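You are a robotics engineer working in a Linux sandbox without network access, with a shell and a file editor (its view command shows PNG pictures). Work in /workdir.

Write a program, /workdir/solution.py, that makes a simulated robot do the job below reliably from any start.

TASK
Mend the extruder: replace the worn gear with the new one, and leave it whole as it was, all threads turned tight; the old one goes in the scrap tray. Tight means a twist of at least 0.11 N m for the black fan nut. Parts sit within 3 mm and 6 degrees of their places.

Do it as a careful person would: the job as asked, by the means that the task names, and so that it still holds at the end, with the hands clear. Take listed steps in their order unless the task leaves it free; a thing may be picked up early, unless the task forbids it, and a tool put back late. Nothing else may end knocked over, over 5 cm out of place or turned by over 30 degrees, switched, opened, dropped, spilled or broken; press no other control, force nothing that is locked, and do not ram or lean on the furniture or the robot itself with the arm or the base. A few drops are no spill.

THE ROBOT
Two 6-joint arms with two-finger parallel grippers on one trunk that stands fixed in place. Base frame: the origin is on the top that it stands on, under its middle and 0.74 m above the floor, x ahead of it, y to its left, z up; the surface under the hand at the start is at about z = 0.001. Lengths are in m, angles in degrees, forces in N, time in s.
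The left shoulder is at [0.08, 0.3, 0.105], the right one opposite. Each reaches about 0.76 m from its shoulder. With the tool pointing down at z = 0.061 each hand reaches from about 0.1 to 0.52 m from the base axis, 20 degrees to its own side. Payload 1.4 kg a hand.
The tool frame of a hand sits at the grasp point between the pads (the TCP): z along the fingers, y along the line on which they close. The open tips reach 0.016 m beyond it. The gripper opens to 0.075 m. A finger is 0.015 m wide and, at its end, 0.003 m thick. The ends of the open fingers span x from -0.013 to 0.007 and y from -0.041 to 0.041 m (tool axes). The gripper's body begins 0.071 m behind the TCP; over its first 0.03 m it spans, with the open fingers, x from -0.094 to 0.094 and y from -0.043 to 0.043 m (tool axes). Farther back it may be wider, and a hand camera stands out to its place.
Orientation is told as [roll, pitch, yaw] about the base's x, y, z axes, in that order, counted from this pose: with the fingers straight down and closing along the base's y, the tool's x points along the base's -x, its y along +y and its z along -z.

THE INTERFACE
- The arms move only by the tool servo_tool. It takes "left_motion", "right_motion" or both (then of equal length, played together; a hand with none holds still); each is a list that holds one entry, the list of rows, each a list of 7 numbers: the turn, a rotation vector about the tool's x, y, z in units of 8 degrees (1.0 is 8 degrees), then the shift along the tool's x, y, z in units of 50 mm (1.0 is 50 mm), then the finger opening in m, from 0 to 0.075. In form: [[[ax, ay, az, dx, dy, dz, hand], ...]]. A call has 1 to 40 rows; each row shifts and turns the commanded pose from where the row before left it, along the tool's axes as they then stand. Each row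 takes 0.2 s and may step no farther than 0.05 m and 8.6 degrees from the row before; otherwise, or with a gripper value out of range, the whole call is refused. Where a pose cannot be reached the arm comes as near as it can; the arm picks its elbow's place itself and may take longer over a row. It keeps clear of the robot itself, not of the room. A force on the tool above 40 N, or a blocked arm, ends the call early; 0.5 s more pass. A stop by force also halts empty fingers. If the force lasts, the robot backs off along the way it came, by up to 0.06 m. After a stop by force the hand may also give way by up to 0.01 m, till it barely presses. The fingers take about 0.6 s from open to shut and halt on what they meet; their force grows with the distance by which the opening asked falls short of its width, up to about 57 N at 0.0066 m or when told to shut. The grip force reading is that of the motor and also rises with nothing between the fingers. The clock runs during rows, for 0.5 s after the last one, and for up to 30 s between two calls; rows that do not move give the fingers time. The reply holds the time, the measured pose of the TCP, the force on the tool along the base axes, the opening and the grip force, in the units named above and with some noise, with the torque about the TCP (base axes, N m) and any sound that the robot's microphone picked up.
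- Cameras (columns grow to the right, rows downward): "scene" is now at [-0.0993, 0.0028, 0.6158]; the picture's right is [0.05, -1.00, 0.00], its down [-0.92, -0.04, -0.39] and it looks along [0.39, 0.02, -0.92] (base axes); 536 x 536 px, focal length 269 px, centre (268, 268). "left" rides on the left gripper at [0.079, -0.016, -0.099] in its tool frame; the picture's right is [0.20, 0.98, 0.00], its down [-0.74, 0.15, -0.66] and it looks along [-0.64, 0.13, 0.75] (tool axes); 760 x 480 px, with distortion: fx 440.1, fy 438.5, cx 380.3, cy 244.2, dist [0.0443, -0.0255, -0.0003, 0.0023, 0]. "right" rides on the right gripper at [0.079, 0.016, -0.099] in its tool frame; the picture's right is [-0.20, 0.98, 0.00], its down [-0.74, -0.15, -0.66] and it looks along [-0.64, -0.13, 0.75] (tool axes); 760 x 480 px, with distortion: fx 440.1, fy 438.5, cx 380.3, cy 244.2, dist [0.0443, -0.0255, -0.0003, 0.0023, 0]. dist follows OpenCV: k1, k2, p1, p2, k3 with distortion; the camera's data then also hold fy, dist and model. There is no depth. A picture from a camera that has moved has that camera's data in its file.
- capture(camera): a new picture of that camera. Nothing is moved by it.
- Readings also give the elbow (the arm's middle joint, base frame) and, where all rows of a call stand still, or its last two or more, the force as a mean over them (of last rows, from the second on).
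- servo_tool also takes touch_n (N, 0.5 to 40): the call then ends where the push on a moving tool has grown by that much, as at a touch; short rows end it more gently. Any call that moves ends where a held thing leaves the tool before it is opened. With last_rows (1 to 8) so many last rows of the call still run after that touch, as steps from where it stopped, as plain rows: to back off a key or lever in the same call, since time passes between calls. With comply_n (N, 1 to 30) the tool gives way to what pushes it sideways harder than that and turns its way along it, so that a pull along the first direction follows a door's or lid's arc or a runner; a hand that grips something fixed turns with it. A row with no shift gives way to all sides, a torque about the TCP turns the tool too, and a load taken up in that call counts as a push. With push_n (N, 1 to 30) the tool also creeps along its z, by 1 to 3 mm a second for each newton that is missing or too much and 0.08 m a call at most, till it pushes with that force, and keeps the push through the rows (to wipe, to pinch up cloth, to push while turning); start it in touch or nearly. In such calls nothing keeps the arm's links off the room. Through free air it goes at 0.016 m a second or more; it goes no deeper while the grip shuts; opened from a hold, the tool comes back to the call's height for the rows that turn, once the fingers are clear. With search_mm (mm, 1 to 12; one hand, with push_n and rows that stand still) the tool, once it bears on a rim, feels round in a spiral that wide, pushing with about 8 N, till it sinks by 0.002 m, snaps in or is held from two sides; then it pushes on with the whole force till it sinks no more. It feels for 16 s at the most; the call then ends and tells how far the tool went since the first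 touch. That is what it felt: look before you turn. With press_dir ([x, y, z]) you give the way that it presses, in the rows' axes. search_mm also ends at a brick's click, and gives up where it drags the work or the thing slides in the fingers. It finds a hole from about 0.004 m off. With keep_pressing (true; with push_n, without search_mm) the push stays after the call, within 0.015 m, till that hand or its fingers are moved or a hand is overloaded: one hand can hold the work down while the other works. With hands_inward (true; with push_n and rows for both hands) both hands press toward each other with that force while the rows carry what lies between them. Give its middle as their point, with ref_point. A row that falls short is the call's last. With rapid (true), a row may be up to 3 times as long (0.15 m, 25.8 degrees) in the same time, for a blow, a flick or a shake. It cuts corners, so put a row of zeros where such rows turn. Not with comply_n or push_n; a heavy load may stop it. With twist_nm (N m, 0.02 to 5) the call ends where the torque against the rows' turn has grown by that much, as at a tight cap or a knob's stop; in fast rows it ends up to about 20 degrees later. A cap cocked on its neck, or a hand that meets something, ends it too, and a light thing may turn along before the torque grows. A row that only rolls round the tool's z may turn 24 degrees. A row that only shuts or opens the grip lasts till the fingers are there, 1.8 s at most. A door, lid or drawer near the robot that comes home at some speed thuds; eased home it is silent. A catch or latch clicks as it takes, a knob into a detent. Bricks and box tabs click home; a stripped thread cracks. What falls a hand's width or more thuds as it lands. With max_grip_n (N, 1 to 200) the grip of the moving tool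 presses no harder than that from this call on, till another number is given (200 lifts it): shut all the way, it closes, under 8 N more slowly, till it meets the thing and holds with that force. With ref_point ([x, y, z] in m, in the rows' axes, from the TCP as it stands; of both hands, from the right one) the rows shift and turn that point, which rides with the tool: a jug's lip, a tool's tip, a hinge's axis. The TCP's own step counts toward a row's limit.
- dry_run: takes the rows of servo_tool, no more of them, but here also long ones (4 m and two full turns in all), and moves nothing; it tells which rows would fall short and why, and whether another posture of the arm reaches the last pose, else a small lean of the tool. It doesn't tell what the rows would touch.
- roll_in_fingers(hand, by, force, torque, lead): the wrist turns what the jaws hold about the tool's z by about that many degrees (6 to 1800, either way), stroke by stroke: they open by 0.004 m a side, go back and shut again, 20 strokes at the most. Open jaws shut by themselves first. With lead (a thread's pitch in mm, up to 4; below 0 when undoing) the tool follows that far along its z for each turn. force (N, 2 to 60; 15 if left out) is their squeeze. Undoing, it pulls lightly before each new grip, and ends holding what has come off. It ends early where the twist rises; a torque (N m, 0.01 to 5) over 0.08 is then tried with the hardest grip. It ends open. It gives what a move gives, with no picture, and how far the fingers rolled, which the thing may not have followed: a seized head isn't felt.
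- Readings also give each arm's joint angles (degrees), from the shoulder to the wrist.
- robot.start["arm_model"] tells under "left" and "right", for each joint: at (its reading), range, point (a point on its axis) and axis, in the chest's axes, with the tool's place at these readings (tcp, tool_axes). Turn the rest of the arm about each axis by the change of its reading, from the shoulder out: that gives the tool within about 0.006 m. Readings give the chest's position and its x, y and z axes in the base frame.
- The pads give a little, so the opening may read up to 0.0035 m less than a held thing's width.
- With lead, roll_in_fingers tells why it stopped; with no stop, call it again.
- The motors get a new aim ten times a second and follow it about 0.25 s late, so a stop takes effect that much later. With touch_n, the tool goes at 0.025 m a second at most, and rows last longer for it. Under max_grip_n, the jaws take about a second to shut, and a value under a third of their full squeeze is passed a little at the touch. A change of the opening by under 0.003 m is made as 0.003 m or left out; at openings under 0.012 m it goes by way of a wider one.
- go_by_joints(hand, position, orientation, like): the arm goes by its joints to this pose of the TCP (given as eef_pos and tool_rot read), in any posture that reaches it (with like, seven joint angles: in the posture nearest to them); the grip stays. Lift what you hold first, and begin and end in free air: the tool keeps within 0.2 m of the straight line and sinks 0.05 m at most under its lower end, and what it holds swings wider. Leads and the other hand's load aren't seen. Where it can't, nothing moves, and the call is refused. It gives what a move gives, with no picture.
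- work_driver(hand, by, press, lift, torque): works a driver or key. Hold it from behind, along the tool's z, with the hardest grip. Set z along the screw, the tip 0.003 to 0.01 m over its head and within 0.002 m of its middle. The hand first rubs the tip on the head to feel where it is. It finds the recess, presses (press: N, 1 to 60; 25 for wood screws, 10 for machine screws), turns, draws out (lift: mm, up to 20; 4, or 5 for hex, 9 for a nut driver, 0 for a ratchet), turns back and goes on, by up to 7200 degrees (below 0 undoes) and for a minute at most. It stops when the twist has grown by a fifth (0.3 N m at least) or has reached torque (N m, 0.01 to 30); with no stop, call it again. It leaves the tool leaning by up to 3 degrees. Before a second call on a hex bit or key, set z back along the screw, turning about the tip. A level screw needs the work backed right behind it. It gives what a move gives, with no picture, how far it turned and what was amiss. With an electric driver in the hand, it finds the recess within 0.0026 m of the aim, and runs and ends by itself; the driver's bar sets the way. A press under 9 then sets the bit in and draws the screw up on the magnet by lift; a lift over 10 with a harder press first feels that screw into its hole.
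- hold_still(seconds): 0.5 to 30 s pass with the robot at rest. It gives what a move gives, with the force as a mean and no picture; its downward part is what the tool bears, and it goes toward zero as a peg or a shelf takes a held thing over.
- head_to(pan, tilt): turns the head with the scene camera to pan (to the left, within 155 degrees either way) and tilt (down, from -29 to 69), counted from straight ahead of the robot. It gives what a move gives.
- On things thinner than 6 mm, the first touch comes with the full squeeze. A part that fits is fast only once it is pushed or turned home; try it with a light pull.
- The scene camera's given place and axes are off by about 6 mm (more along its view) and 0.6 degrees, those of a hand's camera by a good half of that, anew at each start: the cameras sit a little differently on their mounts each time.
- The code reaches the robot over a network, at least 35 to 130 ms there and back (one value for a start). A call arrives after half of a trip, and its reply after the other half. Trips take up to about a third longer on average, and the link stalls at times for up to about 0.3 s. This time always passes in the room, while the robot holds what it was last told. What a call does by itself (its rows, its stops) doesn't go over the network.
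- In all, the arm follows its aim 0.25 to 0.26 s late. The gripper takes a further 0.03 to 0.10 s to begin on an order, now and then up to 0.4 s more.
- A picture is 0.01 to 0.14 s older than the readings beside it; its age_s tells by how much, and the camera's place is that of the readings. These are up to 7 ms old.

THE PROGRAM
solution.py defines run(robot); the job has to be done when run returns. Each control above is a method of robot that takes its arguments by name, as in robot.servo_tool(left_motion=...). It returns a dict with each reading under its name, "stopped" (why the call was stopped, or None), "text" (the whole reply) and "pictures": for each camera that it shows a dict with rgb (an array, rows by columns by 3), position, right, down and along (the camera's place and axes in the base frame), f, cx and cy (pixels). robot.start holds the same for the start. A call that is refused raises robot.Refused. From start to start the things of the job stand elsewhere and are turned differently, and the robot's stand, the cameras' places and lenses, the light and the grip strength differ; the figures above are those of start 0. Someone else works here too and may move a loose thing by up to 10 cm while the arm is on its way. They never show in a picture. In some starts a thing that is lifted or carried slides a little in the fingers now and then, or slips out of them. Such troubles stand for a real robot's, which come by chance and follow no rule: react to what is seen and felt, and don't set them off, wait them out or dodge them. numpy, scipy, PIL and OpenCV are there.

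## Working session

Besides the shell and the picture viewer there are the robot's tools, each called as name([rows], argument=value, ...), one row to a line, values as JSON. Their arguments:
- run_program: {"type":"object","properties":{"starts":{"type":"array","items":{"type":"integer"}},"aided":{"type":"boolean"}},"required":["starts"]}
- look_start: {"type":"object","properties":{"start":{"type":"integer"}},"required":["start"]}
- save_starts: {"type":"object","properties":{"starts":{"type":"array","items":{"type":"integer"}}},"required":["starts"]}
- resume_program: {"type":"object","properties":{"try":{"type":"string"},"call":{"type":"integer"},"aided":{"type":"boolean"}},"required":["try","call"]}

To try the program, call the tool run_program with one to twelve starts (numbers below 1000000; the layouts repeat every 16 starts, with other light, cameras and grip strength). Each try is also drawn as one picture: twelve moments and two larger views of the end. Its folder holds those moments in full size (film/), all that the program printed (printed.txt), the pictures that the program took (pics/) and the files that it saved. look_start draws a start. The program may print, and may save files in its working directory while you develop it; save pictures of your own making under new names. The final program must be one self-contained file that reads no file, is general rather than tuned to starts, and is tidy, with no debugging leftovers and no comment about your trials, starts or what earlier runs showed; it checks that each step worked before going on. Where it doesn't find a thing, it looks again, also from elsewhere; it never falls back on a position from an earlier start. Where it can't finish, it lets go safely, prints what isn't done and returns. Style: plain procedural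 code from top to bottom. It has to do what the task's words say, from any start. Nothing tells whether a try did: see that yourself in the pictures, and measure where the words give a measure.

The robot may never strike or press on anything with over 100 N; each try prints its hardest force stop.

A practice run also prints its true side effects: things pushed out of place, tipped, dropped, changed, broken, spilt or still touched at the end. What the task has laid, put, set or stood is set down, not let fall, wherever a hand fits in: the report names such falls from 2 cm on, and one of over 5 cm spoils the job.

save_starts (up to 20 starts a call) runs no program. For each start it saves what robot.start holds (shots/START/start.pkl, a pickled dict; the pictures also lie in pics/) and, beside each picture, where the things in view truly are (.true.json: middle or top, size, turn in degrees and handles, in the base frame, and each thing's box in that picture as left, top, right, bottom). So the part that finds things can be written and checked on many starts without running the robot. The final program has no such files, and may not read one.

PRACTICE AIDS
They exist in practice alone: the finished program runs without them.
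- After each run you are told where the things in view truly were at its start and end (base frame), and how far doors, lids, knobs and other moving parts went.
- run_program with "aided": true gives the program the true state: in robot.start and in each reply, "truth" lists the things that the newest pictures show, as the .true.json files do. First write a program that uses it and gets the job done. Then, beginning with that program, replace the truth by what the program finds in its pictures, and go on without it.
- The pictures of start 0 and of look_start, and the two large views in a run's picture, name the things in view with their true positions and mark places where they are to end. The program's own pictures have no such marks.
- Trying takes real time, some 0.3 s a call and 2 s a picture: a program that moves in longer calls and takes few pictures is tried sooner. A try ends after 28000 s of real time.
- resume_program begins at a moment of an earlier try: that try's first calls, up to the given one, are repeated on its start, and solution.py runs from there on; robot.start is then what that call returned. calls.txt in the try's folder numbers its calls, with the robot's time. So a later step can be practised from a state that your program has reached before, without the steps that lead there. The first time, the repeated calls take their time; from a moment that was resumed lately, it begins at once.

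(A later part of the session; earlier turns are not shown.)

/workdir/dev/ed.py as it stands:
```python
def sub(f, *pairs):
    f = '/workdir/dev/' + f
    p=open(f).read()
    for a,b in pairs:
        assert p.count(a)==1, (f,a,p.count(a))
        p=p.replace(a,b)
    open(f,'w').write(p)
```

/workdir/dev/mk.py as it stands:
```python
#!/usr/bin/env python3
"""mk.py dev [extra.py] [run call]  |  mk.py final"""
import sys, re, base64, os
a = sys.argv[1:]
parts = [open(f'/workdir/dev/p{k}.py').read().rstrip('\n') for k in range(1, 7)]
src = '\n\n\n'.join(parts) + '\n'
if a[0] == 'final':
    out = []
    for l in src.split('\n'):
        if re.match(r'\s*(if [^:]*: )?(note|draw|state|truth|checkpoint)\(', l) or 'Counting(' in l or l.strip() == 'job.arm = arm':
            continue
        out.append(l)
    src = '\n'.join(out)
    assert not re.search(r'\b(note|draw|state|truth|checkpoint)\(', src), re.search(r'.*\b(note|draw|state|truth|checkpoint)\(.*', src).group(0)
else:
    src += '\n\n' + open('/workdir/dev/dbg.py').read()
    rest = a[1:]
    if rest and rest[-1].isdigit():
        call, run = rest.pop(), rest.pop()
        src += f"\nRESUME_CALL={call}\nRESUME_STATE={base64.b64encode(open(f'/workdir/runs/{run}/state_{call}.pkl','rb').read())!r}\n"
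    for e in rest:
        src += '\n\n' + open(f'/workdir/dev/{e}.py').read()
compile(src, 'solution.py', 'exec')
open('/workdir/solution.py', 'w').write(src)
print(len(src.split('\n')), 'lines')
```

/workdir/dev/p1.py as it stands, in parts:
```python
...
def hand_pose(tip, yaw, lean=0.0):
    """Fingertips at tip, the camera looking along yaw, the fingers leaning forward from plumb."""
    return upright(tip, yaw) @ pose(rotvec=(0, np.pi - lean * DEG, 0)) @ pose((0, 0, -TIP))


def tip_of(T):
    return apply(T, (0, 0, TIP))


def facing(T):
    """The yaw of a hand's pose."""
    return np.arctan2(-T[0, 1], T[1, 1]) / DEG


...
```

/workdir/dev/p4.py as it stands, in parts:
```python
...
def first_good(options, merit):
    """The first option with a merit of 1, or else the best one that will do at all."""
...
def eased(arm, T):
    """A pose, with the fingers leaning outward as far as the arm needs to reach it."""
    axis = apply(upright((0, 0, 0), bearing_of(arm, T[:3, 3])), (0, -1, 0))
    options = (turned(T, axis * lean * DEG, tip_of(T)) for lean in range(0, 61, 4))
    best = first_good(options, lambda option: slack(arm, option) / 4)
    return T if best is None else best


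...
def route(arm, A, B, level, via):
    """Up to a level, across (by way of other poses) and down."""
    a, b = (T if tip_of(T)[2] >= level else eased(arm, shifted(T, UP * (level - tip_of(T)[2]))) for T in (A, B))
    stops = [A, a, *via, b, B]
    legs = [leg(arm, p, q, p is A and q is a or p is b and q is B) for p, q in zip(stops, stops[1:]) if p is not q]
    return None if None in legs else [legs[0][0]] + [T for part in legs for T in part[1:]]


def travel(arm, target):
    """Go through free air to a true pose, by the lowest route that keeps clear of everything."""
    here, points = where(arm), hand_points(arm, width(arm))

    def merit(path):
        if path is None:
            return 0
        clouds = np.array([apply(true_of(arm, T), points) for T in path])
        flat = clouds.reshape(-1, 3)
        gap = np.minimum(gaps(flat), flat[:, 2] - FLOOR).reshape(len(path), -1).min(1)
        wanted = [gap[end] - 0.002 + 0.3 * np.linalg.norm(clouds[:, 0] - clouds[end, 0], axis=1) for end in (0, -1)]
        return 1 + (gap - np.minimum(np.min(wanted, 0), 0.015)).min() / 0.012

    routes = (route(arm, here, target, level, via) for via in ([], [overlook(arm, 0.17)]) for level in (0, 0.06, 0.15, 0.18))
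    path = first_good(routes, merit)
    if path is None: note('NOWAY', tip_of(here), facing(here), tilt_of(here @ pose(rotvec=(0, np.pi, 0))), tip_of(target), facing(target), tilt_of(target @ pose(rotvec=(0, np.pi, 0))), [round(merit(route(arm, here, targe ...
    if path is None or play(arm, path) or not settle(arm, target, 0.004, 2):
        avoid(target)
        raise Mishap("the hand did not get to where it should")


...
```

```bash
cd /workdir/dev && cat > _e.py <<'EOF'
from ed import sub
sub('p4.py',
('''def travel(arm, target):
''', '''def detours(arm, A, B):
    """Routes by way of random poses near both ends."""
    dice = np.random.default_rng(0)
    for _ in range(60):
        via = [hand_pose(tip_of(T) * (1, 1, 0) + dice.uniform((-0.08, -0.1, 0.08), (0.12, 0.1, 0.2)),
                         facing(T) + dice.uniform(-40, 40), dice.uniform(-10, 30)) for T in (A, B)]
        yield route(arm, A, B, dice.choice((0, 0.05, 0.08)), [eased(arm, T) for T in via])


def travel(arm, target):
'''),
('''    path = first_good(routes, merit)
''', '''    path = first_good(routes, merit) or first_good(detours(arm, here, target), merit)
'''))
EOF
python3 _e.py && sed -i "s/^    if path is None: note('NOWAY'.*/    if path is None: note('NOWAY', tip_of(here), round(facing(here)), round(np.arcsin(here[2, 0]) \/ DEG), tip_of(target), round(facing(target)), round(np.arcsin(target[2, 0]) \/ DEG))/" p4.py && (timeout 570 python3 fake2.py "(4,1)" > /tmp/f2a.txt 2>&1 & timeout 570 python3 fake2.py "(7,12,8)" > /tmp/f2b.txt 2>&1; wait); cat /tmp/f2a.txt /tmp/f2b.txt | grep -v "down tilt 0 askew 0" | grep -v "FELL" | cut -c1-220
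```

```text
The extruder is mended.
4 right sim 1209s cpu 124s calls 506 pics 199 slack -3.4
   bearing down tilt 90 askew -0
   bearing down tilt 180 askew -10
   cover down tilt 180 askew -14
   heat sink down tilt 180 askew 0
   heat sink down tilt 90 askew -0
   NOWAY [ 0.06 -0.16  0.07] -172 50 [ 0.16 -0.15  0.13] 135 0
   NOWAY [ 0.06 -0.16  0.1 ] -172 49 [ 0.15 -0.17  0.12] -36 -12
   LIMIT -0.7765314593205045 [ 0.06 -0.16  0.12] -171.97438249663068 [148.84  -1.63 133.01  88.78 126.3  -19.81] ['park', 'park', 'set_down', 'search', 'arrives', 'back_off', 'slide', 'play']
   LIMIT -3.3272182227224265 [ 0.07 -0.16  0.13] -172.40090595063924 [148.5   -2.74 131.43  91.33 126.18 -19.85] ['park', 'park', 'set_down', 'search', 'arrives', 'travel', 'play']
   heat sink down tilt 0 askew 4
   fan down tilt 90 askew 0
   fan down tilt 0 askew 4
   far nut down tilt 0 askew 16
   near nut down tilt 90 askew 0
   near nut down tilt 0 askew 10
The extruder is mended.
1 left sim 824s cpu 50s calls 374 pics 130 slack 3.2
   heat sink down tilt 90 askew 0
   heat sink down tilt 0 askew 4
   fan down tilt 90 askew 0
   fan down tilt 0 askew 8
   fan guard down tilt 180 askew -10
   far nut down tilt 90 askew 0
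   far nut down tilt 0 askew 10
   near nut down tilt 0 askew 10
The extruder is mended.
7 left sim 964s cpu 62s calls 432 pics 156 slack 1.7
   bearing down tilt 0 askew 10
   cover down tilt 180 askew -8
   heat sink down tilt 90 askew 0
   heat sink down tilt 0 askew 8
   fan down tilt 90 askew 0
   fan down tilt 0 askew 4
   far nut down tilt 90 askew 0
   far nut down tilt 0 askew 16
   near nut down tilt 90 askew 0
   near nut down tilt 0 askew 16
The extruder is mended.
12 left sim 1015s cpu 53s calls 444 pics 169 slack 2.8
   bearing down tilt 0 askew 10
   heat sink down tilt 90 askew 0
   heat sink down tilt 0 askew 8
   fan down tilt 90 askew -0
   fan down tilt 0 askew 2
   far nut down tilt 90 askew 0
   far nut down tilt 0 askew 16
   near nut down tilt 90 askew 8
   near nut down tilt 0 askew 10
The extruder is mended.
8 left sim 1005s cpu 93s calls 454 pics 156 slack 1.0
   bearing down tilt 90 askew 0
   bearing down tilt 0 askew 10
   heat sink down tilt 90 askew -0
   heat sink down tilt 0 askew 14
   fan down tilt 180 askew 0
   fan down tilt 90 askew -0
   fan down tilt 0 askew 14
   far nut down tilt 90 askew 8
   far nut down tilt 0 askew 16
   near nut down tilt 90 askew 8
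   near nut down tilt 0 askew 16
```

```bash
cd /workdir && python3 dev/mk.py dev e14
```

```text
1930 lines
```

run_program(starts=[64,65,66,67,68,70,71,72,73,76,77,79], aided=true)

```text
start 64: the program ran to its end; ended at 1737 s after 981 calls; force stops 0; side effects: none; picture: runs/015_start64/film.png
truly, at the start (base frame, m): new gear middle [0.196, -0.163, 0.009], turned 155.0 degrees; cooling fan middle [0.255, 0.018, 0.102], turned -90.0 degrees; fan guard middle [0.255, 0.018, 0.11], turned -90.0 degrees; black fan nut middle [0.271, 0.001, 0.119], turned -90.0 degrees; black fan nut middle [0.239, 0.034, 0.119], turned -90.0 degrees; scrap tray top [0.345, 0.084, 0.006], turned -65.0 degrees; stepper driver middle [0.38, -0.287, 0.014], turned -90.0 degrees; stepper driver middle [0.38, -0.342, 0.014], turned -90.0 degrees; stepper driver middle [0.32, -0.287, 0.014], turned -90.0 degrees; stepper driver middle [0.32, -0.342, 0.014], turned -90.0 degrees; plug-in relay middle [0.255, -0.288, 0.017], turned -90.0 degrees; plug-in relay middle [0.255, -0.343, 0.017], turned -90.0 degrees; scrap tray middle [0.345, 0.084, 0.013], turned -65.0 degrees; leaflet middle [0.569, -0.502, 0.133], turned -90.0 degrees; leaflet middle [0.566, -0.017, 0.133], turned -90.0 degrees; display module middle [0.17, -0.517, 0.01], turned -90.0 degrees
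truly, at the end (base frame, m): extruder cover middle [0.255, 0.017, 0.082], turned -90.0 degrees; heat sink middle [0.255, 0.018, 0.091], turned -90.0 degrees; cooling fan middle [0.255, 0.017, 0.102], turned -90.0 degrees; fan guard middle [0.255, 0.018, 0.11], turned -90.0 degrees; black fan nut middle [0.271, 0.001, 0.119], turned -36.0 degrees; black fan nut middle [0.239, 0.034, 0.119], turned -82.0 degrees; worn gear middle [0.349, 0.081, 0.013], turned -66.0 degrees; scrap tray top [0.345, 0.084, 0.006], turned -65.0 degrees; folded teal t-shirt middle [0.165, 0.559, 0.031], turned -89.0 degrees; folded teal t-shirt middle [0.168, 0.563, 0.01], turned -91.0 degrees; terminal block middle [0.285, -0.677, 0.018], turned -90.0 degrees; terminal block middle [0.337, -0.677, 0.018], turned -90.0 degrees; yellow fuse middle [0.23, -0.678, 0.017], turned -90.0 degrees; menu knob middle [0.17, -0.592, 0.01], turned -90.0 degrees; display module middle [0.17, -0.517, 0.01], turned -90.0 degrees; terminal block middle [0.389, -0.677, 0.018], turned -90.0 degrees
the worn gear slipped out of the fingers; trying again
the fingers cannot get at the new gear; trying again
the cover slipped out of the fingers; trying again
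the heat sink slipped out of the fingers; trying again
the fan slipped out of the fingers; trying again
the fan guard is not where it was; trying again
the fan guard slipped out of the fingers; trying again
The extruder is mended.

start 65: the program ran to its end; ended at 1682 s after 918 calls; force stops 0; side effects: none; picture: runs/015_start65/film.png
truly, at the start (base frame, m): new gear middle [0.177, 0.092, 0.008], turned 1.0 degrees; extruder cover middle [0.305, 0.067, 0.082], turned -90.0 degrees; heat sink middle [0.305, 0.068, 0.091], turned -90.0 degrees; cooling fan middle [0.305, 0.068, 0.102], turned -90.0 degrees; fan guard middle [0.305, 0.068, 0.11], turned -90.0 degrees; black fan nut middle [0.321, 0.051, 0.119], turned -90.0 degrees; black fan nut middle [0.289, 0.084, 0.119], turned -90.0 degrees; scrap tray top [0.206, -0.101, 0.006], turned -64.0 degrees; stepper driver middle [0.37, -0.292, 0.014], turned -90.0 degrees; stepper driver middle [0.43, -0.292, 0.014], turned -90.0 degrees; stepper driver middle [0.37, -0.237, 0.014], turned -90.0 degrees; stepper driver middle [0.43, -0.237, 0.014], turned -90.0 degrees; plug-in relay middle [0.305, -0.293, 0.017], turned -90.0 degrees; plug-in relay middle [0.305, -0.238, 0.017], turned -90.0 degrees; processor module middle [0.22, -0.377, 0.009], turned -90.0 degrees; leaflet middle [0.619, -0.452, 0.133], turned -90.0 degrees
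truly, at the end (base frame, m): extruder cover middle [0.306, 0.068, 0.082], turned -90.0 degrees; heat sink middle [0.305, 0.067, 0.091], turned -90.0 degrees; cooling fan middle [0.305, 0.068, 0.102], turned -90.0 degrees; fan guard middle [0.305, 0.068, 0.11], turned -90.0 degrees; black fan nut middle [0.321, 0.051, 0.119], turned -30.0 degrees; black fan nut middle [0.289, 0.083, 0.119], turned 109.0 degrees; worn gear middle [0.209, -0.105, 0.013], turned -105.0 degrees; scrap tray top [0.206, -0.101, 0.006], turned -64.0 degrees; folded teal t-shirt middle [0.215, 0.609, 0.031], turned -89.0 degrees; folded teal t-shirt middle [0.218, 0.613, 0.01], turned -91.0 degrees; yellow fuse middle [0.28, -0.628, 0.017], turned -90.0 degrees; red fuse middle [0.235, -0.628, 0.017], turned -90.0 degrees; terminal block middle [0.335, -0.627, 0.018], turned -90.0 degrees; display module middle [0.22, -0.467, 0.01], turned -90.0 degrees; terminal block middle [0.387, -0.627, 0.018], turned -90.0 degrees; terminal block middle [0.439, -0.627, 0.018], turned -90.0 degrees
the near nut slipped out of the fingers; trying again
the bearing slipped out of the fingers; trying again
the worn gear slipped out of the fingers; trying again
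the fingers did not get round the bearing; trying again
the near nut is not where it was; trying again
The extruder is mended.

start 66: the program ran to its end; ended at 1451 s after 838 calls; force stops 3, the hardest at 46 N; side effects: none; picture: runs/015_start66/film.png
truly, at the start (base frame, m): cooling fan middle [0.305, 0.068, 0.102], turned -90.0 degrees; fan guard middle [0.305, 0.068, 0.11], turned -90.0 degrees; black fan nut middle [0.289, 0.084, 0.119], turned -90.0 degrees; scrap tray top [0.27, -0.112, 0.006], turned 112.0 degrees; stepper driver middle [0.37, -0.292, 0.014], turned -90.0 degrees; stepper driver middle [0.43, -0.292, 0.014], turned -90.0 degrees; stepper driver middle [0.37, -0.237, 0.014], turned -90.0 degrees; stepper driver middle [0.43, -0.237, 0.014], turned -90.0 degrees; plug-in relay middle [0.305, -0.293, 0.017], turned -90.0 degrees; plug-in relay middle [0.305, -0.238, 0.017], turned -90.0 degrees; processor module middle [0.22, -0.377, 0.009], turned -90.0 degrees; scrap tray middle [0.27, -0.112, 0.013], turned 112.0 degrees; leaflet middle [0.619, -0.452, 0.133], turned -90.0 degrees; menu knob middle [0.22, -0.542, 0.01], turned -90.0 degrees; leaflet middle [0.616, 0.004, 0.133], turned -91.0 degrees; folded teal t-shirt middle [0.215, 0.609, 0.031], turned -89.0 degrees
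truly, at the end (base frame, m): new gear middle [0.305, 0.068, 0.062], turned -89.0 degrees; extruder cover middle [0.306, 0.068, 0.082], turned -90.0 degrees; heat sink middle [0.305, 0.068, 0.092], turned -91.0 degrees; cooling fan middle [0.305, 0.067, 0.102], turned -90.0 degrees; fan guard middle [0.306, 0.068, 0.11], turned -90.0 degrees; black fan nut middle [0.298, 0.011, 0.017], turned 145.0 degrees; black fan nut middle [0.336, 0.199, 0.008], turned -12.0 degrees; worn gear middle [0.275, -0.118, 0.013], turned -1.0 degrees; scrap tray top [0.27, -0.112, 0.006], turned 112.0 degrees; folded teal t-shirt middle [0.215, 0.609, 0.031], turned -89.0 degrees; yellow fuse middle [0.28, -0.628, 0.017], turned -90.0 degrees; red fuse middle [0.235, -0.628, 0.017], turned -90.0 degrees; terminal block middle [0.335, -0.627, 0.018], turned -90.0 degrees; folded teal t-shirt middle [0.218, 0.613, 0.01], turned -91.0 degrees; display module middle [0.22, -0.467, 0.01], turned -90.0 degrees; terminal block middle [0.387, -0.627, 0.018], turned -90.0 degrees
the far nut slipped out of the fingers; trying again
the fingers missed the new gear; trying again
the fingers cannot get at the new gear; trying again
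the new gear is not where it was; trying again
the cover slipped out of the fingers; trying again
the heat sink slipped out of the fingers; trying again
the fingers did not get round the far nut; trying again
the fingers did not get round the far nut; trying again
the fingers did not get round the far nut; trying again
the fingers did not get round the far nut; trying again
the fingers did not get round the far nut; trying again
the fingers cannot get at the far nut; trying again
the fingers did not get round the far nut; trying again
the fingers did not get round the far nut; trying again
the fingers did not get round the far nut; trying again
the fingers did not get round the far nut; trying again
the fingers did not get round the far nut; trying again
the fingers cannot get at the far nut; trying again
the far nut is not where it was; trying again
the fingers did not get round the far nut; trying again
the fingers did not get round the far nut; trying again
the fingers did not get round the far nut; trying again
the fingers did not get round the far nut; trying again
the fingers did not get round the far nut; trying again
the fingers cannot get at the far nut; trying again
the fingers cannot get at the far nut; trying again
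Stopped: the far nut could not be brought to the seat. Not done: far nut to seat, near nut to seat

start 67: the program ran to its end; ended at 2200 s after 1073 calls; force stops 0; side effects: none; picture: runs/015_start67/film.png
truly, at the start (base frame, m): cooling fan middle [0.305, 0.018, 0.102], turned -90.0 degrees; fan guard middle [0.305, 0.018, 0.11], turned -90.0 degrees; scrap tray top [0.282, -0.174, 0.006], turned 96.0 degrees; stepper driver middle [0.37, -0.287, 0.014], turned -90.0 degrees; stepper driver middle [0.43, -0.287, 0.014], turned -90.0 degrees; stepper driver middle [0.37, -0.342, 0.014], turned -90.0 degrees; stepper driver middle [0.43, -0.342, 0.014], turned -90.0 degrees; plug-in relay middle [0.305, -0.288, 0.017], turned -90.0 degrees; plug-in relay middle [0.305, -0.343, 0.017], turned -90.0 degrees; scrap tray middle [0.282, -0.174, 0.013], turned 96.0 degrees; leaflet middle [0.619, -0.502, 0.133], turned -90.0 degrees; display module middle [0.22, -0.517, 0.01], turned -90.0 degrees; leaflet middle [0.593, 0.038, 0.133], turned -91.0 degrees; folded teal t-shirt middle [0.215, 0.559, 0.031], turned -89.0 degrees; folded teal t-shirt middle [0.218, 0.563, 0.01], turned -91.0 degrees; menu knob middle [0.22, -0.592, 0.01], turned -90.0 degrees
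truly, at the end (base frame, m): new gear middle [0.305, 0.017, 0.062], turned -78.0 degrees; extruder cover middle [0.306, 0.018, 0.082], turned -90.0 degrees; heat sink middle [0.304, 0.018, 0.092], turned -90.0 degrees; cooling fan middle [0.336, 0.186, 0.007], turned 174.0 degrees; fan guard middle [0.257, 0.138, 0.005], turned -105.0 degrees; black fan nut middle [0.272, 0.014, 0.017], turned -24.0 degrees; black fan nut middle [0.315, 0.136, 0.008], turned -18.0 degrees; scrap tray top [0.282, -0.174, 0.006], turned 96.0 degrees; folded teal t-shirt middle [0.215, 0.559, 0.031], turned -89.0 degrees; folded teal t-shirt middle [0.218, 0.563, 0.01], turned -91.0 degrees; menu knob middle [0.22, -0.592, 0.01], turned -90.0 degrees; yellow fuse middle [0.28, -0.678, 0.017], turned -90.0 degrees; red fuse middle [0.235, -0.678, 0.017], turned -90.0 degrees; terminal block middle [0.335, -0.677, 0.018], turned -90.0 degrees; processor module middle [0.22, -0.427, 0.009], turned -90.0 degrees; terminal block middle [0.387, -0.677, 0.018], turned -90.0 degrees
the near nut slipped out of the fingers; trying again
the far nut slipped out of the fingers; trying again
the fan slipped out of the fingers; trying again
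the cover slipped out of the fingers; trying again
the new gear slipped out of the fingers; trying again
the new gear is not where it was; trying again
the new gear is not where it was; trying again
the new gear is not where it was; trying again
the fingers cannot get at the new gear; trying again
the fingers cannot get at the new gear; trying again
Stopped: the fan could not be brought to the seat. Not done: fan to seat, fan guard to seat, far nut to seat, near nut to seat

start 68: the program ran to its end; ended at 1993 s after 1111 calls; force stops 0; side effects: none; picture: runs/015_start68/film.png
truly, at the start (base frame, m): new gear middle [0.239, -0.055, 0.009], turned -92.0 degrees; extruder cover middle [0.305, -0.033, 0.082], turned -90.0 degrees; heat sink middle [0.305, -0.032, 0.091], turned -90.0 degrees; cooling fan middle [0.305, -0.032, 0.102], turned -90.0 degrees; fan guard middle [0.305, -0.032, 0.11], turned -90.0 degrees; black fan nut middle [0.321, -0.049, 0.119], turned -90.0 degrees; black fan nut middle [0.289, -0.016, 0.119], turned -90.0 degrees; scrap tray top [0.349, -0.234, 0.006], turned 90.0 degrees; stepper driver middle [0.37, -0.337, 0.014], turned -90.0 degrees; stepper driver middle [0.43, -0.337, 0.014], turned -90.0 degrees; scrap tray middle [0.349, -0.234, 0.013], turned 90.0 degrees; plug-in relay middle [0.305, -0.338, 0.017], turned -90.0 degrees; stepper driver middle [0.37, -0.392, 0.014], turned -90.0 degrees; stepper driver middle [0.43, -0.392, 0.014], turned -90.0 degrees; plug-in relay middle [0.305, -0.393, 0.017], turned -90.0 degrees; folded teal t-shirt middle [0.215, 0.509, 0.031], turned -89.0 degrees
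truly, at the end (base frame, m): extruder cover middle [0.306, -0.033, 0.082], turned -90.0 degrees; heat sink middle [0.305, -0.033, 0.091], turned -90.0 degrees; cooling fan middle [0.305, -0.033, 0.102], turned -90.0 degrees; fan guard middle [0.306, -0.033, 0.11], turned -90.0 degrees; black fan nut middle [0.321, -0.048, 0.119], turned -129.0 degrees; black fan nut middle [0.289, -0.016, 0.119], turned -64.0 degrees; worn gear middle [0.352, -0.238, 0.013], turned -25.0 degrees; scrap tray top [0.35, -0.234, 0.006], turned 90.0 degrees; folded teal t-shirt middle [0.215, 0.509, 0.031], turned -89.0 degrees; folded teal t-shirt middle [0.218, 0.513, 0.01], turned -91.0 degrees; processor module middle [0.22, -0.477, 0.009], turned -90.0 degrees; menu knob middle [0.22, -0.642, 0.01], turned -90.0 degrees; yellow fuse middle [0.28, -0.728, 0.017], turned -90.0 degrees; red fuse middle [0.235, -0.728, 0.017], turned -90.0 degrees; plug-in relay middle [0.305, -0.393, 0.017], turned -90.0 degrees; terminal block middle [0.335, -0.727, 0.018], turned -90.0 degrees
the heat sink slipped out of the fingers; trying again
the new gear slipped out of the fingers; trying again
the bearing slipped out of the fingers; trying again
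the fan guard slipped out of the fingers; trying again
the near nut slipped out of the fingers; trying again
the fingers missed the near nut; trying again
the near nut is not where it was; trying again
the near nut is not where it was; trying again
The extruder is mended.

start 70: the program ran to its end; ended at 1721 s after 948 calls; force stops 0; side effects: none; picture: runs/015_start70/film.png
truly, at the start (base frame, m): new gear middle [0.231, 0.109, 0.009], turned 110.0 degrees; extruder cover middle [0.305, 0.117, 0.082], turned -90.0 degrees; heat sink middle [0.305, 0.118, 0.091], turned -90.0 degrees; cooling fan middle [0.305, 0.118, 0.102], turned -90.0 degrees; fan guard middle [0.305, 0.118, 0.11], turned -90.0 degrees; black fan nut middle [0.321, 0.101, 0.119], turned -90.0 degrees; black fan nut middle [0.289, 0.134, 0.119], turned -90.0 degrees; scrap tray top [0.222, -0.064, 0.006], turned 54.0 degrees; stepper driver middle [0.37, -0.242, 0.014], turned -90.0 degrees; stepper driver middle [0.43, -0.242, 0.014], turned -90.0 degrees; plug-in relay middle [0.305, -0.243, 0.017], turned -90.0 degrees; stepper driver middle [0.37, -0.187, 0.014], turned -90.0 degrees; stepper driver middle [0.43, -0.187, 0.014], turned -90.0 degrees; plug-in relay middle [0.305, -0.188, 0.017], turned -90.0 degrees; processor module middle [0.22, -0.327, 0.009], turned -90.0 degrees; leaflet middle [0.619, -0.402, 0.133], turned -90.0 degrees
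truly, at the end (base frame, m): extruder cover middle [0.305, 0.118, 0.082], turned -90.0 degrees; heat sink middle [0.305, 0.117, 0.091], turned -90.0 degrees; cooling fan middle [0.305, 0.118, 0.102], turned -89.0 degrees; fan guard middle [0.305, 0.117, 0.11], turned -90.0 degrees; black fan nut middle [0.321, 0.101, 0.119], turned -33.0 degrees; black fan nut middle [0.289, 0.134, 0.119], turned -25.0 degrees; worn gear middle [0.224, -0.071, 0.013], turned -102.0 degrees; scrap tray top [0.222, -0.064, 0.006], turned 54.0 degrees; yellow fuse middle [0.28, -0.578, 0.017], turned -90.0 degrees; red fuse middle [0.235, -0.578, 0.017], turned -90.0 degrees; terminal block middle [0.335, -0.577, 0.018], turned -90.0 degrees; terminal block middle [0.387, -0.577, 0.018], turned -90.0 degrees; folded teal t-shirt middle [0.215, 0.659, 0.031], turned -89.0 degrees; folded teal t-shirt middle [0.218, 0.663, 0.01], turned -91.0 degrees; display module middle [0.22, -0.417, 0.01], turned -90.0 degrees; terminal block middle [0.439, -0.577, 0.018], turned -90.0 degrees
the far nut slipped out of the fingers; trying again
the worn gear slipped out of the fingers; trying again
the new gear slipped out of the fingers; trying again
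the fingers did not get round the new gear; trying again
the new gear is not where it was; trying again
the bearing slipped out of the fingers; trying again
the cover slipped out of the fingers; trying again
The extruder is mended.

start 71: the program ran to its end; ended at 1692 s after 814 calls; force stops 0; side effects: ex worn was dropped, not set down; picture: runs/015_start71/film.png
truly, at the start (base frame, m): new gear middle [0.142, 0.067, 0.007], turned -25.0 degrees; extruder cover middle [0.305, 0.167, 0.082], turned -90.0 degrees; heat sink middle [0.305, 0.168, 0.091], turned -90.0 degrees; cooling fan middle [0.305, 0.168, 0.102], turned -90.0 degrees; fan guard middle [0.305, 0.168, 0.11], turned -90.0 degrees; black fan nut middle [0.321, 0.151, 0.119], turned -90.0 degrees; black fan nut middle [0.289, 0.184, 0.119], turned -90.0 degrees; scrap tray top [0.211, -0.078, 0.006], turned 84.0 degrees; stepper driver middle [0.37, -0.192, 0.014], turned -90.0 degrees; stepper driver middle [0.43, -0.192, 0.014], turned -90.0 degrees; plug-in relay middle [0.305, -0.193, 0.017], turned -90.0 degrees; stepper driver middle [0.37, -0.137, 0.014], turned -90.0 degrees; stepper driver middle [0.43, -0.137, 0.014], turned -90.0 degrees; plug-in relay middle [0.305, -0.138, 0.017], turned -90.0 degrees; processor module middle [0.22, -0.277, 0.009], turned -90.0 degrees; leaflet middle [0.619, -0.352, 0.133], turned -90.0 degrees
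truly, at the end (base frame, m): new gear middle [0.216, -0.084, 0.013], turned -82.0 degrees; extruder cover middle [0.366, 0.349, 0.006], turned -80.0 degrees; heat sink middle [0.377, 0.061, 0.008], turned -102.0 degrees; cooling fan middle [0.305, 0.298, 0.007], turned -89.0 degrees; fan guard middle [0.298, 0.04, 0.005], turned -113.0 degrees; black fan nut middle [0.238, 0.058, 0.008], turned -64.0 degrees; black fan nut middle [0.368, 0.29, 0.008], turned -9.0 degrees; worn gear middle [0.3, 0.13, 0.019], turned -67.0 degrees; scrap tray top [0.211, -0.078, 0.006], turned 84.0 degrees; yellow fuse middle [0.28, -0.528, 0.017], turned -90.0 degrees; terminal block middle [0.335, -0.527, 0.018], turned -90.0 degrees; terminal block middle [0.387, -0.527, 0.018], turned -90.0 degrees; menu knob middle [0.22, -0.442, 0.01], turned -90.0 degrees; folded teal t-shirt middle [0.215, 0.709, 0.031], turned -89.0 degrees; terminal block middle [0.439, -0.527, 0.018], turned -90.0 degrees; folded teal t-shirt middle [0.218, 0.713, 0.01], turned -91.0 degrees
the cover slipped out of the fingers; trying again
the bearing slipped out of the fingers; trying again
the worn gear slipped out of the fingers; trying again
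the fingers cannot get at the worn gear; trying again
the fingers cannot get at the worn gear; trying again
the worn gear is not where it was; trying again
the new gear is not where it was; trying again
the fingers missed the new gear; trying again
the new gear is not where it was; trying again
the fingers missed the new gear; trying again
the fingers cannot get at the new gear; trying again
the new gear is not where it was; trying again
the new gear is not where it was; trying again
the new gear is not where it was; trying again
the fingers cannot get at the new gear; trying again
the new gear is not where it was; trying again
the fingers cannot get at the new gear; trying again
the new gear is not where it was; trying again
the new gear is not where it was; trying again
the new gear is not where it was; trying again
the new gear is not where it was; trying again
the fingers cannot get at the new gear; trying again
the fingers missed the new gear; trying again
the fingers missed the new gear; trying again
the new gear is not where it was; trying again
the fingers missed the new gear; trying again
Stopped: the new gear could not be brought to the seat. Not done: new gear to seat, bearing to seat, cover to seat, heat sink to seat, fan to seat, fan guard to seat, far nut to seat, near nut to seat

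start 72: the program ran to its end; ended at 1536 s after 846 calls; force stops 0; side effects: none; picture: runs/015_start72/film.png
truly, at the start (base frame, m): cooling fan middle [0.255, 0.068, 0.102], turned -90.0 degrees; fan guard middle [0.255, 0.068, 0.11], turned -90.0 degrees; scrap tray top [0.236, -0.111, 0.006], turned 172.0 degrees; stepper driver middle [0.38, -0.292, 0.014], turned -90.0 degrees; stepper driver middle [0.38, -0.237, 0.014], turned -90.0 degrees; stepper driver middle [0.32, -0.292, 0.014], turned -90.0 degrees; stepper driver middle [0.32, -0.237, 0.014], turned -90.0 degrees; plug-in relay middle [0.255, -0.293, 0.017], turned -90.0 degrees; plug-in relay middle [0.255, -0.238, 0.017], turned -90.0 degrees; leaflet middle [0.569, -0.452, 0.133], turned -90.0 degrees; leaflet middle [0.551, 0.07, 0.133], turned -93.0 degrees; scrap tray middle [0.236, -0.111, 0.013], turned 172.0 degrees; display module middle [0.17, -0.467, 0.01], turned -90.0 degrees; terminal block middle [0.337, -0.627, 0.018], turned -90.0 degrees; menu knob middle [0.17, -0.542, 0.01], turned -90.0 degrees; terminal block middle [0.285, -0.627, 0.018], turned -90.0 degrees
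truly, at the end (base frame, m): extruder cover middle [0.255, 0.068, 0.082], turned -90.0 degrees; heat sink middle [0.256, 0.068, 0.091], turned -90.0 degrees; cooling fan middle [0.255, 0.067, 0.102], turned -90.0 degrees; fan guard middle [0.255, 0.068, 0.11], turned -90.0 degrees; black fan nut middle [0.271, 0.051, 0.119], turned -16.0 degrees; black fan nut middle [0.239, 0.084, 0.119], turned -16.0 degrees; worn gear middle [0.241, -0.117, 0.013], turned -10.0 degrees; scrap tray top [0.236, -0.111, 0.006], turned 172.0 degrees; terminal block middle [0.285, -0.627, 0.018], turned -90.0 degrees; yellow fuse middle [0.23, -0.628, 0.017], turned -90.0 degrees; terminal block middle [0.337, -0.627, 0.018], turned -90.0 degrees; red fuse middle [0.185, -0.628, 0.017], turned -90.0 degrees; folded teal t-shirt middle [0.165, 0.609, 0.031], turned -89.0 degrees; terminal block middle [0.389, -0.627, 0.018], turned -90.0 degrees; folded teal t-shirt middle [0.168, 0.613, 0.01], turned -91.0 degrees; processor module middle [0.17, -0.377, 0.009], turned -90.0 degrees
the fan slipped out of the fingers; trying again
the worn gear slipped out of the fingers; trying again
the cover slipped out of the fingers; trying again
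the fan guard slipped out of the fingers; trying again
The extruder is mended.

start 73: the program ran to its end; ended at 1486 s after 823 calls; force stops 0; side effects: none; picture: runs/015_start73/film.png
truly, at the start (base frame, m): new gear middle [0.192, -0.142, 0.009], turned 132.0 degrees; extruder cover middle [0.305, -0.033, 0.082], turned -90.0 degrees; heat sink middle [0.305, -0.032, 0.091], turned -90.0 degrees; cooling fan middle [0.305, -0.032, 0.102], turned -90.0 degrees; fan guard middle [0.305, -0.032, 0.11], turned -90.0 degrees; black fan nut middle [0.321, -0.049, 0.119], turned -90.0 degrees; black fan nut middle [0.289, -0.016, 0.119], turned -90.0 degrees; scrap tray top [0.293, -0.233, 0.006], turned 121.0 degrees; stepper driver middle [0.37, -0.337, 0.014], turned -90.0 degrees; stepper driver middle [0.43, -0.337, 0.014], turned -90.0 degrees; plug-in relay middle [0.305, -0.338, 0.017], turned -90.0 degrees; stepper driver middle [0.37, -0.392, 0.014], turned -90.0 degrees; stepper driver middle [0.43, -0.392, 0.014], turned -90.0 degrees; plug-in relay middle [0.305, -0.393, 0.017], turned -90.0 degrees; scrap tray middle [0.293, -0.233, 0.013], turned 121.0 degrees; processor module middle [0.22, -0.477, 0.009], turned -90.0 degrees
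truly, at the end (base frame, m): heat sink middle [0.305, -0.033, 0.091], turned -90.0 degrees; cooling fan middle [0.306, -0.033, 0.102], turned -90.0 degrees; fan guard middle [0.305, -0.033, 0.11], turned -90.0 degrees; black fan nut middle [0.321, -0.048, 0.119], turned 84.0 degrees; black fan nut middle [0.289, -0.016, 0.119], turned -36.0 degrees; worn gear middle [0.293, -0.232, 0.013], turned -17.0 degrees; scrap tray top [0.293, -0.233, 0.006], turned 122.0 degrees; folded teal t-shirt middle [0.215, 0.509, 0.031], turned -89.0 degrees; folded teal t-shirt middle [0.218, 0.513, 0.01], turned -91.0 degrees; menu knob middle [0.22, -0.642, 0.01], turned -90.0 degrees; processor module middle [0.22, -0.477, 0.009], turned -90.0 degrees; yellow fuse middle [0.28, -0.728, 0.017], turned -90.0 degrees; red fuse middle [0.235, -0.728, 0.017], turned -90.0 degrees; terminal block middle [0.335, -0.727, 0.018], turned -90.0 degrees; plug-in relay middle [0.305, -0.393, 0.017], turned -90.0 degrees; terminal block middle [0.387, -0.727, 0.018], turned -90.0 degrees
the fan slipped out of the fingers; trying again
the bearing slipped out of the fingers; trying again
the far nut slipped out of the fingers; trying again
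The extruder is mended.

start 76: the program ran to its end; ended at 1191 s after 638 calls; force stops 0; side effects: none; picture: runs/015_start76/film.png
truly, at the start (base frame, m): new gear middle [0.292, -0.079, 0.009], turned 85.0 degrees; extruder cover middle [0.305, 0.017, 0.082], turned -90.0 degrees; cooling fan middle [0.305, 0.018, 0.102], turned -90.0 degrees; fan guard middle [0.305, 0.018, 0.11], turned -90.0 degrees; black fan nut middle [0.321, 0.001, 0.119], turned -90.0 degrees; black fan nut middle [0.289, 0.034, 0.119], turned -90.0 degrees; scrap tray top [0.145, -0.097, 0.005], turned 56.0 degrees; stepper driver middle [0.37, -0.287, 0.014], turned -90.0 degrees; stepper driver middle [0.43, -0.287, 0.014], turned -90.0 degrees; stepper driver middle [0.37, -0.342, 0.014], turned -90.0 degrees; stepper driver middle [0.43, -0.342, 0.014], turned -90.0 degrees; plug-in relay middle [0.305, -0.288, 0.017], turned -90.0 degrees; plug-in relay middle [0.305, -0.343, 0.017], turned -90.0 degrees; leaflet middle [0.619, -0.502, 0.133], turned -90.0 degrees; display module middle [0.22, -0.517, 0.01], turned -90.0 degrees; leaflet middle [0.603, 0.057, 0.133], turned -90.0 degrees
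truly, at the end (base frame, m): new gear middle [0.305, 0.018, 0.062], turned -32.0 degrees; shaft bearing middle [0.305, 0.018, 0.073], turned -118.0 degrees; extruder cover middle [0.074, 0.154, 0.004], turned -161.0 degrees; heat sink middle [0.337, 0.207, 0.008], turned -110.0 degrees; cooling fan middle [0.367, 0.137, 0.007], turned -119.0 degrees; fan guard middle [0.248, 0.128, 0.005], turned -134.0 degrees; black fan nut middle [0.158, 0.029, 0.006], turned -48.0 degrees; worn gear middle [0.148, -0.102, 0.012], turned -110.0 degrees; scrap tray top [0.145, -0.097, 0.005], turned 56.0 degrees; folded teal t-shirt middle [0.215, 0.559, 0.031], turned -89.0 degrees; folded teal t-shirt middle [0.218, 0.563, 0.01], turned -91.0 degrees; display module middle [0.22, -0.517, 0.01], turned -90.0 degrees; yellow fuse middle [0.28, -0.678, 0.017], turned -90.0 degrees; red fuse middle [0.235, -0.678, 0.017], turned -90.0 degrees; terminal block middle [0.335, -0.677, 0.018], turned -90.0 degrees; processor module middle [0.22, -0.427, 0.009], turned -90.0 degrees
the cover slipped out of the fingers; trying again
the fingers missed the cover; trying again
the cover is not where it was; trying again
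the bearing slipped out of the fingers; trying again
the new gear slipped out of the fingers; trying again
the fingers cannot get at the new gear; trying again
the cover is not where it was; trying again
the hand did not get to where it should; trying again
the hand did not get to where it should; trying again
the hand did not get to where it should; trying again
the hand did not get to where it should; trying again
the hand did not get to where it should; trying again
the hand did not get to where it should; trying again
the hand did not get to where it should; trying again
the hand did not get to where it should; trying again
the hand did not get to where it should; trying again
the hand did not get to where it should; trying again
the hand did not get to where it should; trying again
the hand did not get to where it should; trying again
the hand did not get to where it should; trying again
the hand did not get to where it should; trying again
the hand did not get to where it should; trying again
the hand did not get to where it should; trying again
the hand did not get to where it should; trying again
the hand did not get to where it should; trying again
the hand did not get to where it should; trying again
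Stopped: the cover could not be brought to the seat. Not done: cover to seat, heat sink to seat, fan to seat, fan guard to seat, far nut to seat, near nut to seat

start 77: the program ran to its end; ended at 1800 s after 975 calls; force stops 0; side effects: none; picture: runs/015_start77/film.png
truly, at the start (base frame, m): new gear middle [0.261, -0.084, 0.009], turned 114.0 degrees; extruder cover middle [0.305, 0.067, 0.082], turned -90.0 degrees; heat sink middle [0.305, 0.068, 0.091], turned -90.0 degrees; cooling fan middle [0.305, 0.068, 0.102], turned -90.0 degrees; fan guard middle [0.305, 0.068, 0.11], turned -90.0 degrees; black fan nut middle [0.321, 0.051, 0.119], turned -90.0 degrees; black fan nut middle [0.289, 0.084, 0.119], turned -90.0 degrees; scrap tray top [0.396, 0.02, 0.006], turned 81.0 degrees; stepper driver middle [0.37, -0.292, 0.014], turned -90.0 degrees; stepper driver middle [0.43, -0.292, 0.014], turned -90.0 degrees; stepper driver middle [0.37, -0.237, 0.014], turned -90.0 degrees; stepper driver middle [0.43, -0.237, 0.014], turned -90.0 degrees; plug-in relay middle [0.305, -0.293, 0.017], turned -90.0 degrees; plug-in relay middle [0.305, -0.238, 0.017], turned -90.0 degrees; processor module middle [0.22, -0.377, 0.009], turned -90.0 degrees; leaflet middle [0.619, -0.452, 0.133], turned -90.0 degrees
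truly, at the end (base frame, m): new gear middle [0.261, -0.084, 0.009], turned 114.0 degrees; extruder cover middle [0.306, 0.068, 0.082], turned -90.0 degrees; heat sink middle [0.305, 0.068, 0.092], turned -90.0 degrees; cooling fan middle [0.304, 0.068, 0.102], turned -90.0 degrees; fan guard middle [0.295, 0.062, 0.11], turned -118.0 degrees; black fan nut middle [0.342, 0.027, 0.017], turned -86.0 degrees; black fan nut middle [0.336, 0.198, 0.008], turned -12.0 degrees; worn gear middle [0.305, 0.068, 0.062], turned -77.0 degrees; scrap tray top [0.396, 0.02, 0.006], turned 81.0 degrees; folded teal t-shirt middle [0.215, 0.609, 0.031], turned -89.0 degrees; yellow fuse middle [0.28, -0.628, 0.017], turned -90.0 degrees; red fuse middle [0.235, -0.628, 0.017], turned -90.0 degrees; folded teal t-shirt middle [0.218, 0.613, 0.01], turned -91.0 degrees; terminal block middle [0.335, -0.627, 0.018], turned -90.0 degrees; display module middle [0.22, -0.467, 0.01], turned -90.0 degrees; terminal block middle [0.387, -0.627, 0.018], turned -90.0 degrees
the fan slipped out of the fingers; trying again
the cover slipped out of the fingers; trying again
the bearing slipped out of the fingers; trying again
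the new gear is not where it was; trying again
the heat sink slipped out of the fingers; trying again
the far nut slipped out of the fingers; trying again
the fingers cannot get at the far nut; trying again
the fingers cannot get at the far nut; trying again
the hand did not get to where it should; trying again
the fingers cannot get at the far nut; trying again
the fingers cannot get at the far nut; trying again
the fingers cannot get at the far nut; trying again
the fingers cannot get at the far nut; trying again
the fingers cannot get at the far nut; trying again
the fingers cannot get at the far nut; trying again
the fingers cannot get at the far nut; trying again
the far nut is not where it was; trying again
the far nut is not where it was; trying again
the far nut is not where it was; trying again
the far nut is not where it was; trying again
the far nut is not where it was; trying again
the fingers cannot get at the far nut; trying again
the fingers cannot get at the far nut; trying again
the fingers cannot get at the far nut; trying again
the fingers cannot get at the far nut; trying again
Stopped: the far nut could not be brought to the seat. Not done: far nut to seat, near nut to seat

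start 79: the program ran to its end; ended at 1955 s after 922 calls; force stops 0; side effects: none; picture: runs/015_start79/film.png
truly, at the start (base frame, m): new gear middle [0.119, -0.039, 0.007], turned 115.0 degrees; extruder cover middle [0.305, 0.117, 0.082], turned -90.0 degrees; heat sink middle [0.305, 0.118, 0.091], turned -90.0 degrees; cooling fan middle [0.305, 0.118, 0.102], turned -90.0 degrees; fan guard middle [0.305, 0.118, 0.11], turned -90.0 degrees; black fan nut middle [0.321, 0.101, 0.119], turned -90.0 degrees; black fan nut middle [0.289, 0.134, 0.119], turned -90.0 degrees; scrap tray top [0.31, -0.048, 0.006], turned 70.0 degrees; stepper driver middle [0.37, -0.242, 0.014], turned -90.0 degrees; stepper driver middle [0.43, -0.242, 0.014], turned -90.0 degrees; plug-in relay middle [0.305, -0.243, 0.017], turned -90.0 degrees; stepper driver middle [0.37, -0.187, 0.014], turned -90.0 degrees; stepper driver middle [0.43, -0.187, 0.014], turned -90.0 degrees; plug-in relay middle [0.305, -0.188, 0.017], turned -90.0 degrees; processor module middle [0.22, -0.327, 0.009], turned -90.0 degrees; leaflet middle [0.619, -0.402, 0.133], turned -90.0 degrees
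truly, at the end (base frame, m): new gear middle [0.315, -0.053, 0.013], turned -168.0 degrees; shaft bearing middle [0.235, 0.001, 0.006], turned -100.0 degrees; extruder cover middle [0.424, 0.067, 0.006], turned -174.0 degrees; heat sink middle [0.366, 0.294, 0.008], turned -90.0 degrees; cooling fan middle [0.414, 0.216, 0.007], turned -104.0 degrees; fan guard middle [0.295, 0.246, 0.005], turned -103.0 degrees; black fan nut middle [0.216, 0.03, 0.008], turned -56.0 degrees; black fan nut middle [0.326, 0.202, 0.008], turned -19.0 degrees; worn gear middle [0.317, 0.118, 0.063], turned -95.0 degrees; scrap tray top [0.31, -0.048, 0.006], turned 70.0 degrees; yellow fuse middle [0.28, -0.578, 0.017], turned -90.0 degrees; red fuse middle [0.235, -0.578, 0.017], turned -90.0 degrees; terminal block middle [0.335, -0.577, 0.018], turned -90.0 degrees; menu knob middle [0.22, -0.492, 0.01], turned -90.0 degrees; folded teal t-shirt middle [0.215, 0.659, 0.031], turned -89.0 degrees; terminal block middle [0.387, -0.577, 0.018], turned -90.0 degrees
the cover slipped out of the fingers; trying again
the worn gear slipped out of the fingers; trying again
the fingers cannot get at the new gear; trying again
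the new gear is not where it was; trying again
the new gear is not where it was; trying again
the fingers cannot get at the new gear; trying again
the new gear is not where it was; trying again
the new gear is not where it was; trying again
the new gear is not where it was; trying again
the new gear is not where it was; trying again
the new gear is not where it was; trying again
the new gear is not where it was; trying again
the new gear is not where it was; trying again
the new gear is not where it was; trying again
the new gear is not where it was; trying again
the new gear is not where it was; trying again
the fingers missed the new gear; trying again
the fingers cannot get at the new gear; trying again
the new gear is not where it was; trying again
the new gear is not where it was; trying again
the new gear is not where it was; trying again
the new gear is not where it was; trying again
Stopped: the new gear could not be brought to the seat. Not done: new gear to seat, bearing to seat, cover to seat, heat sink to seat, fan to seat, fan guard to seat, far nut to seat, near nut to seat
```

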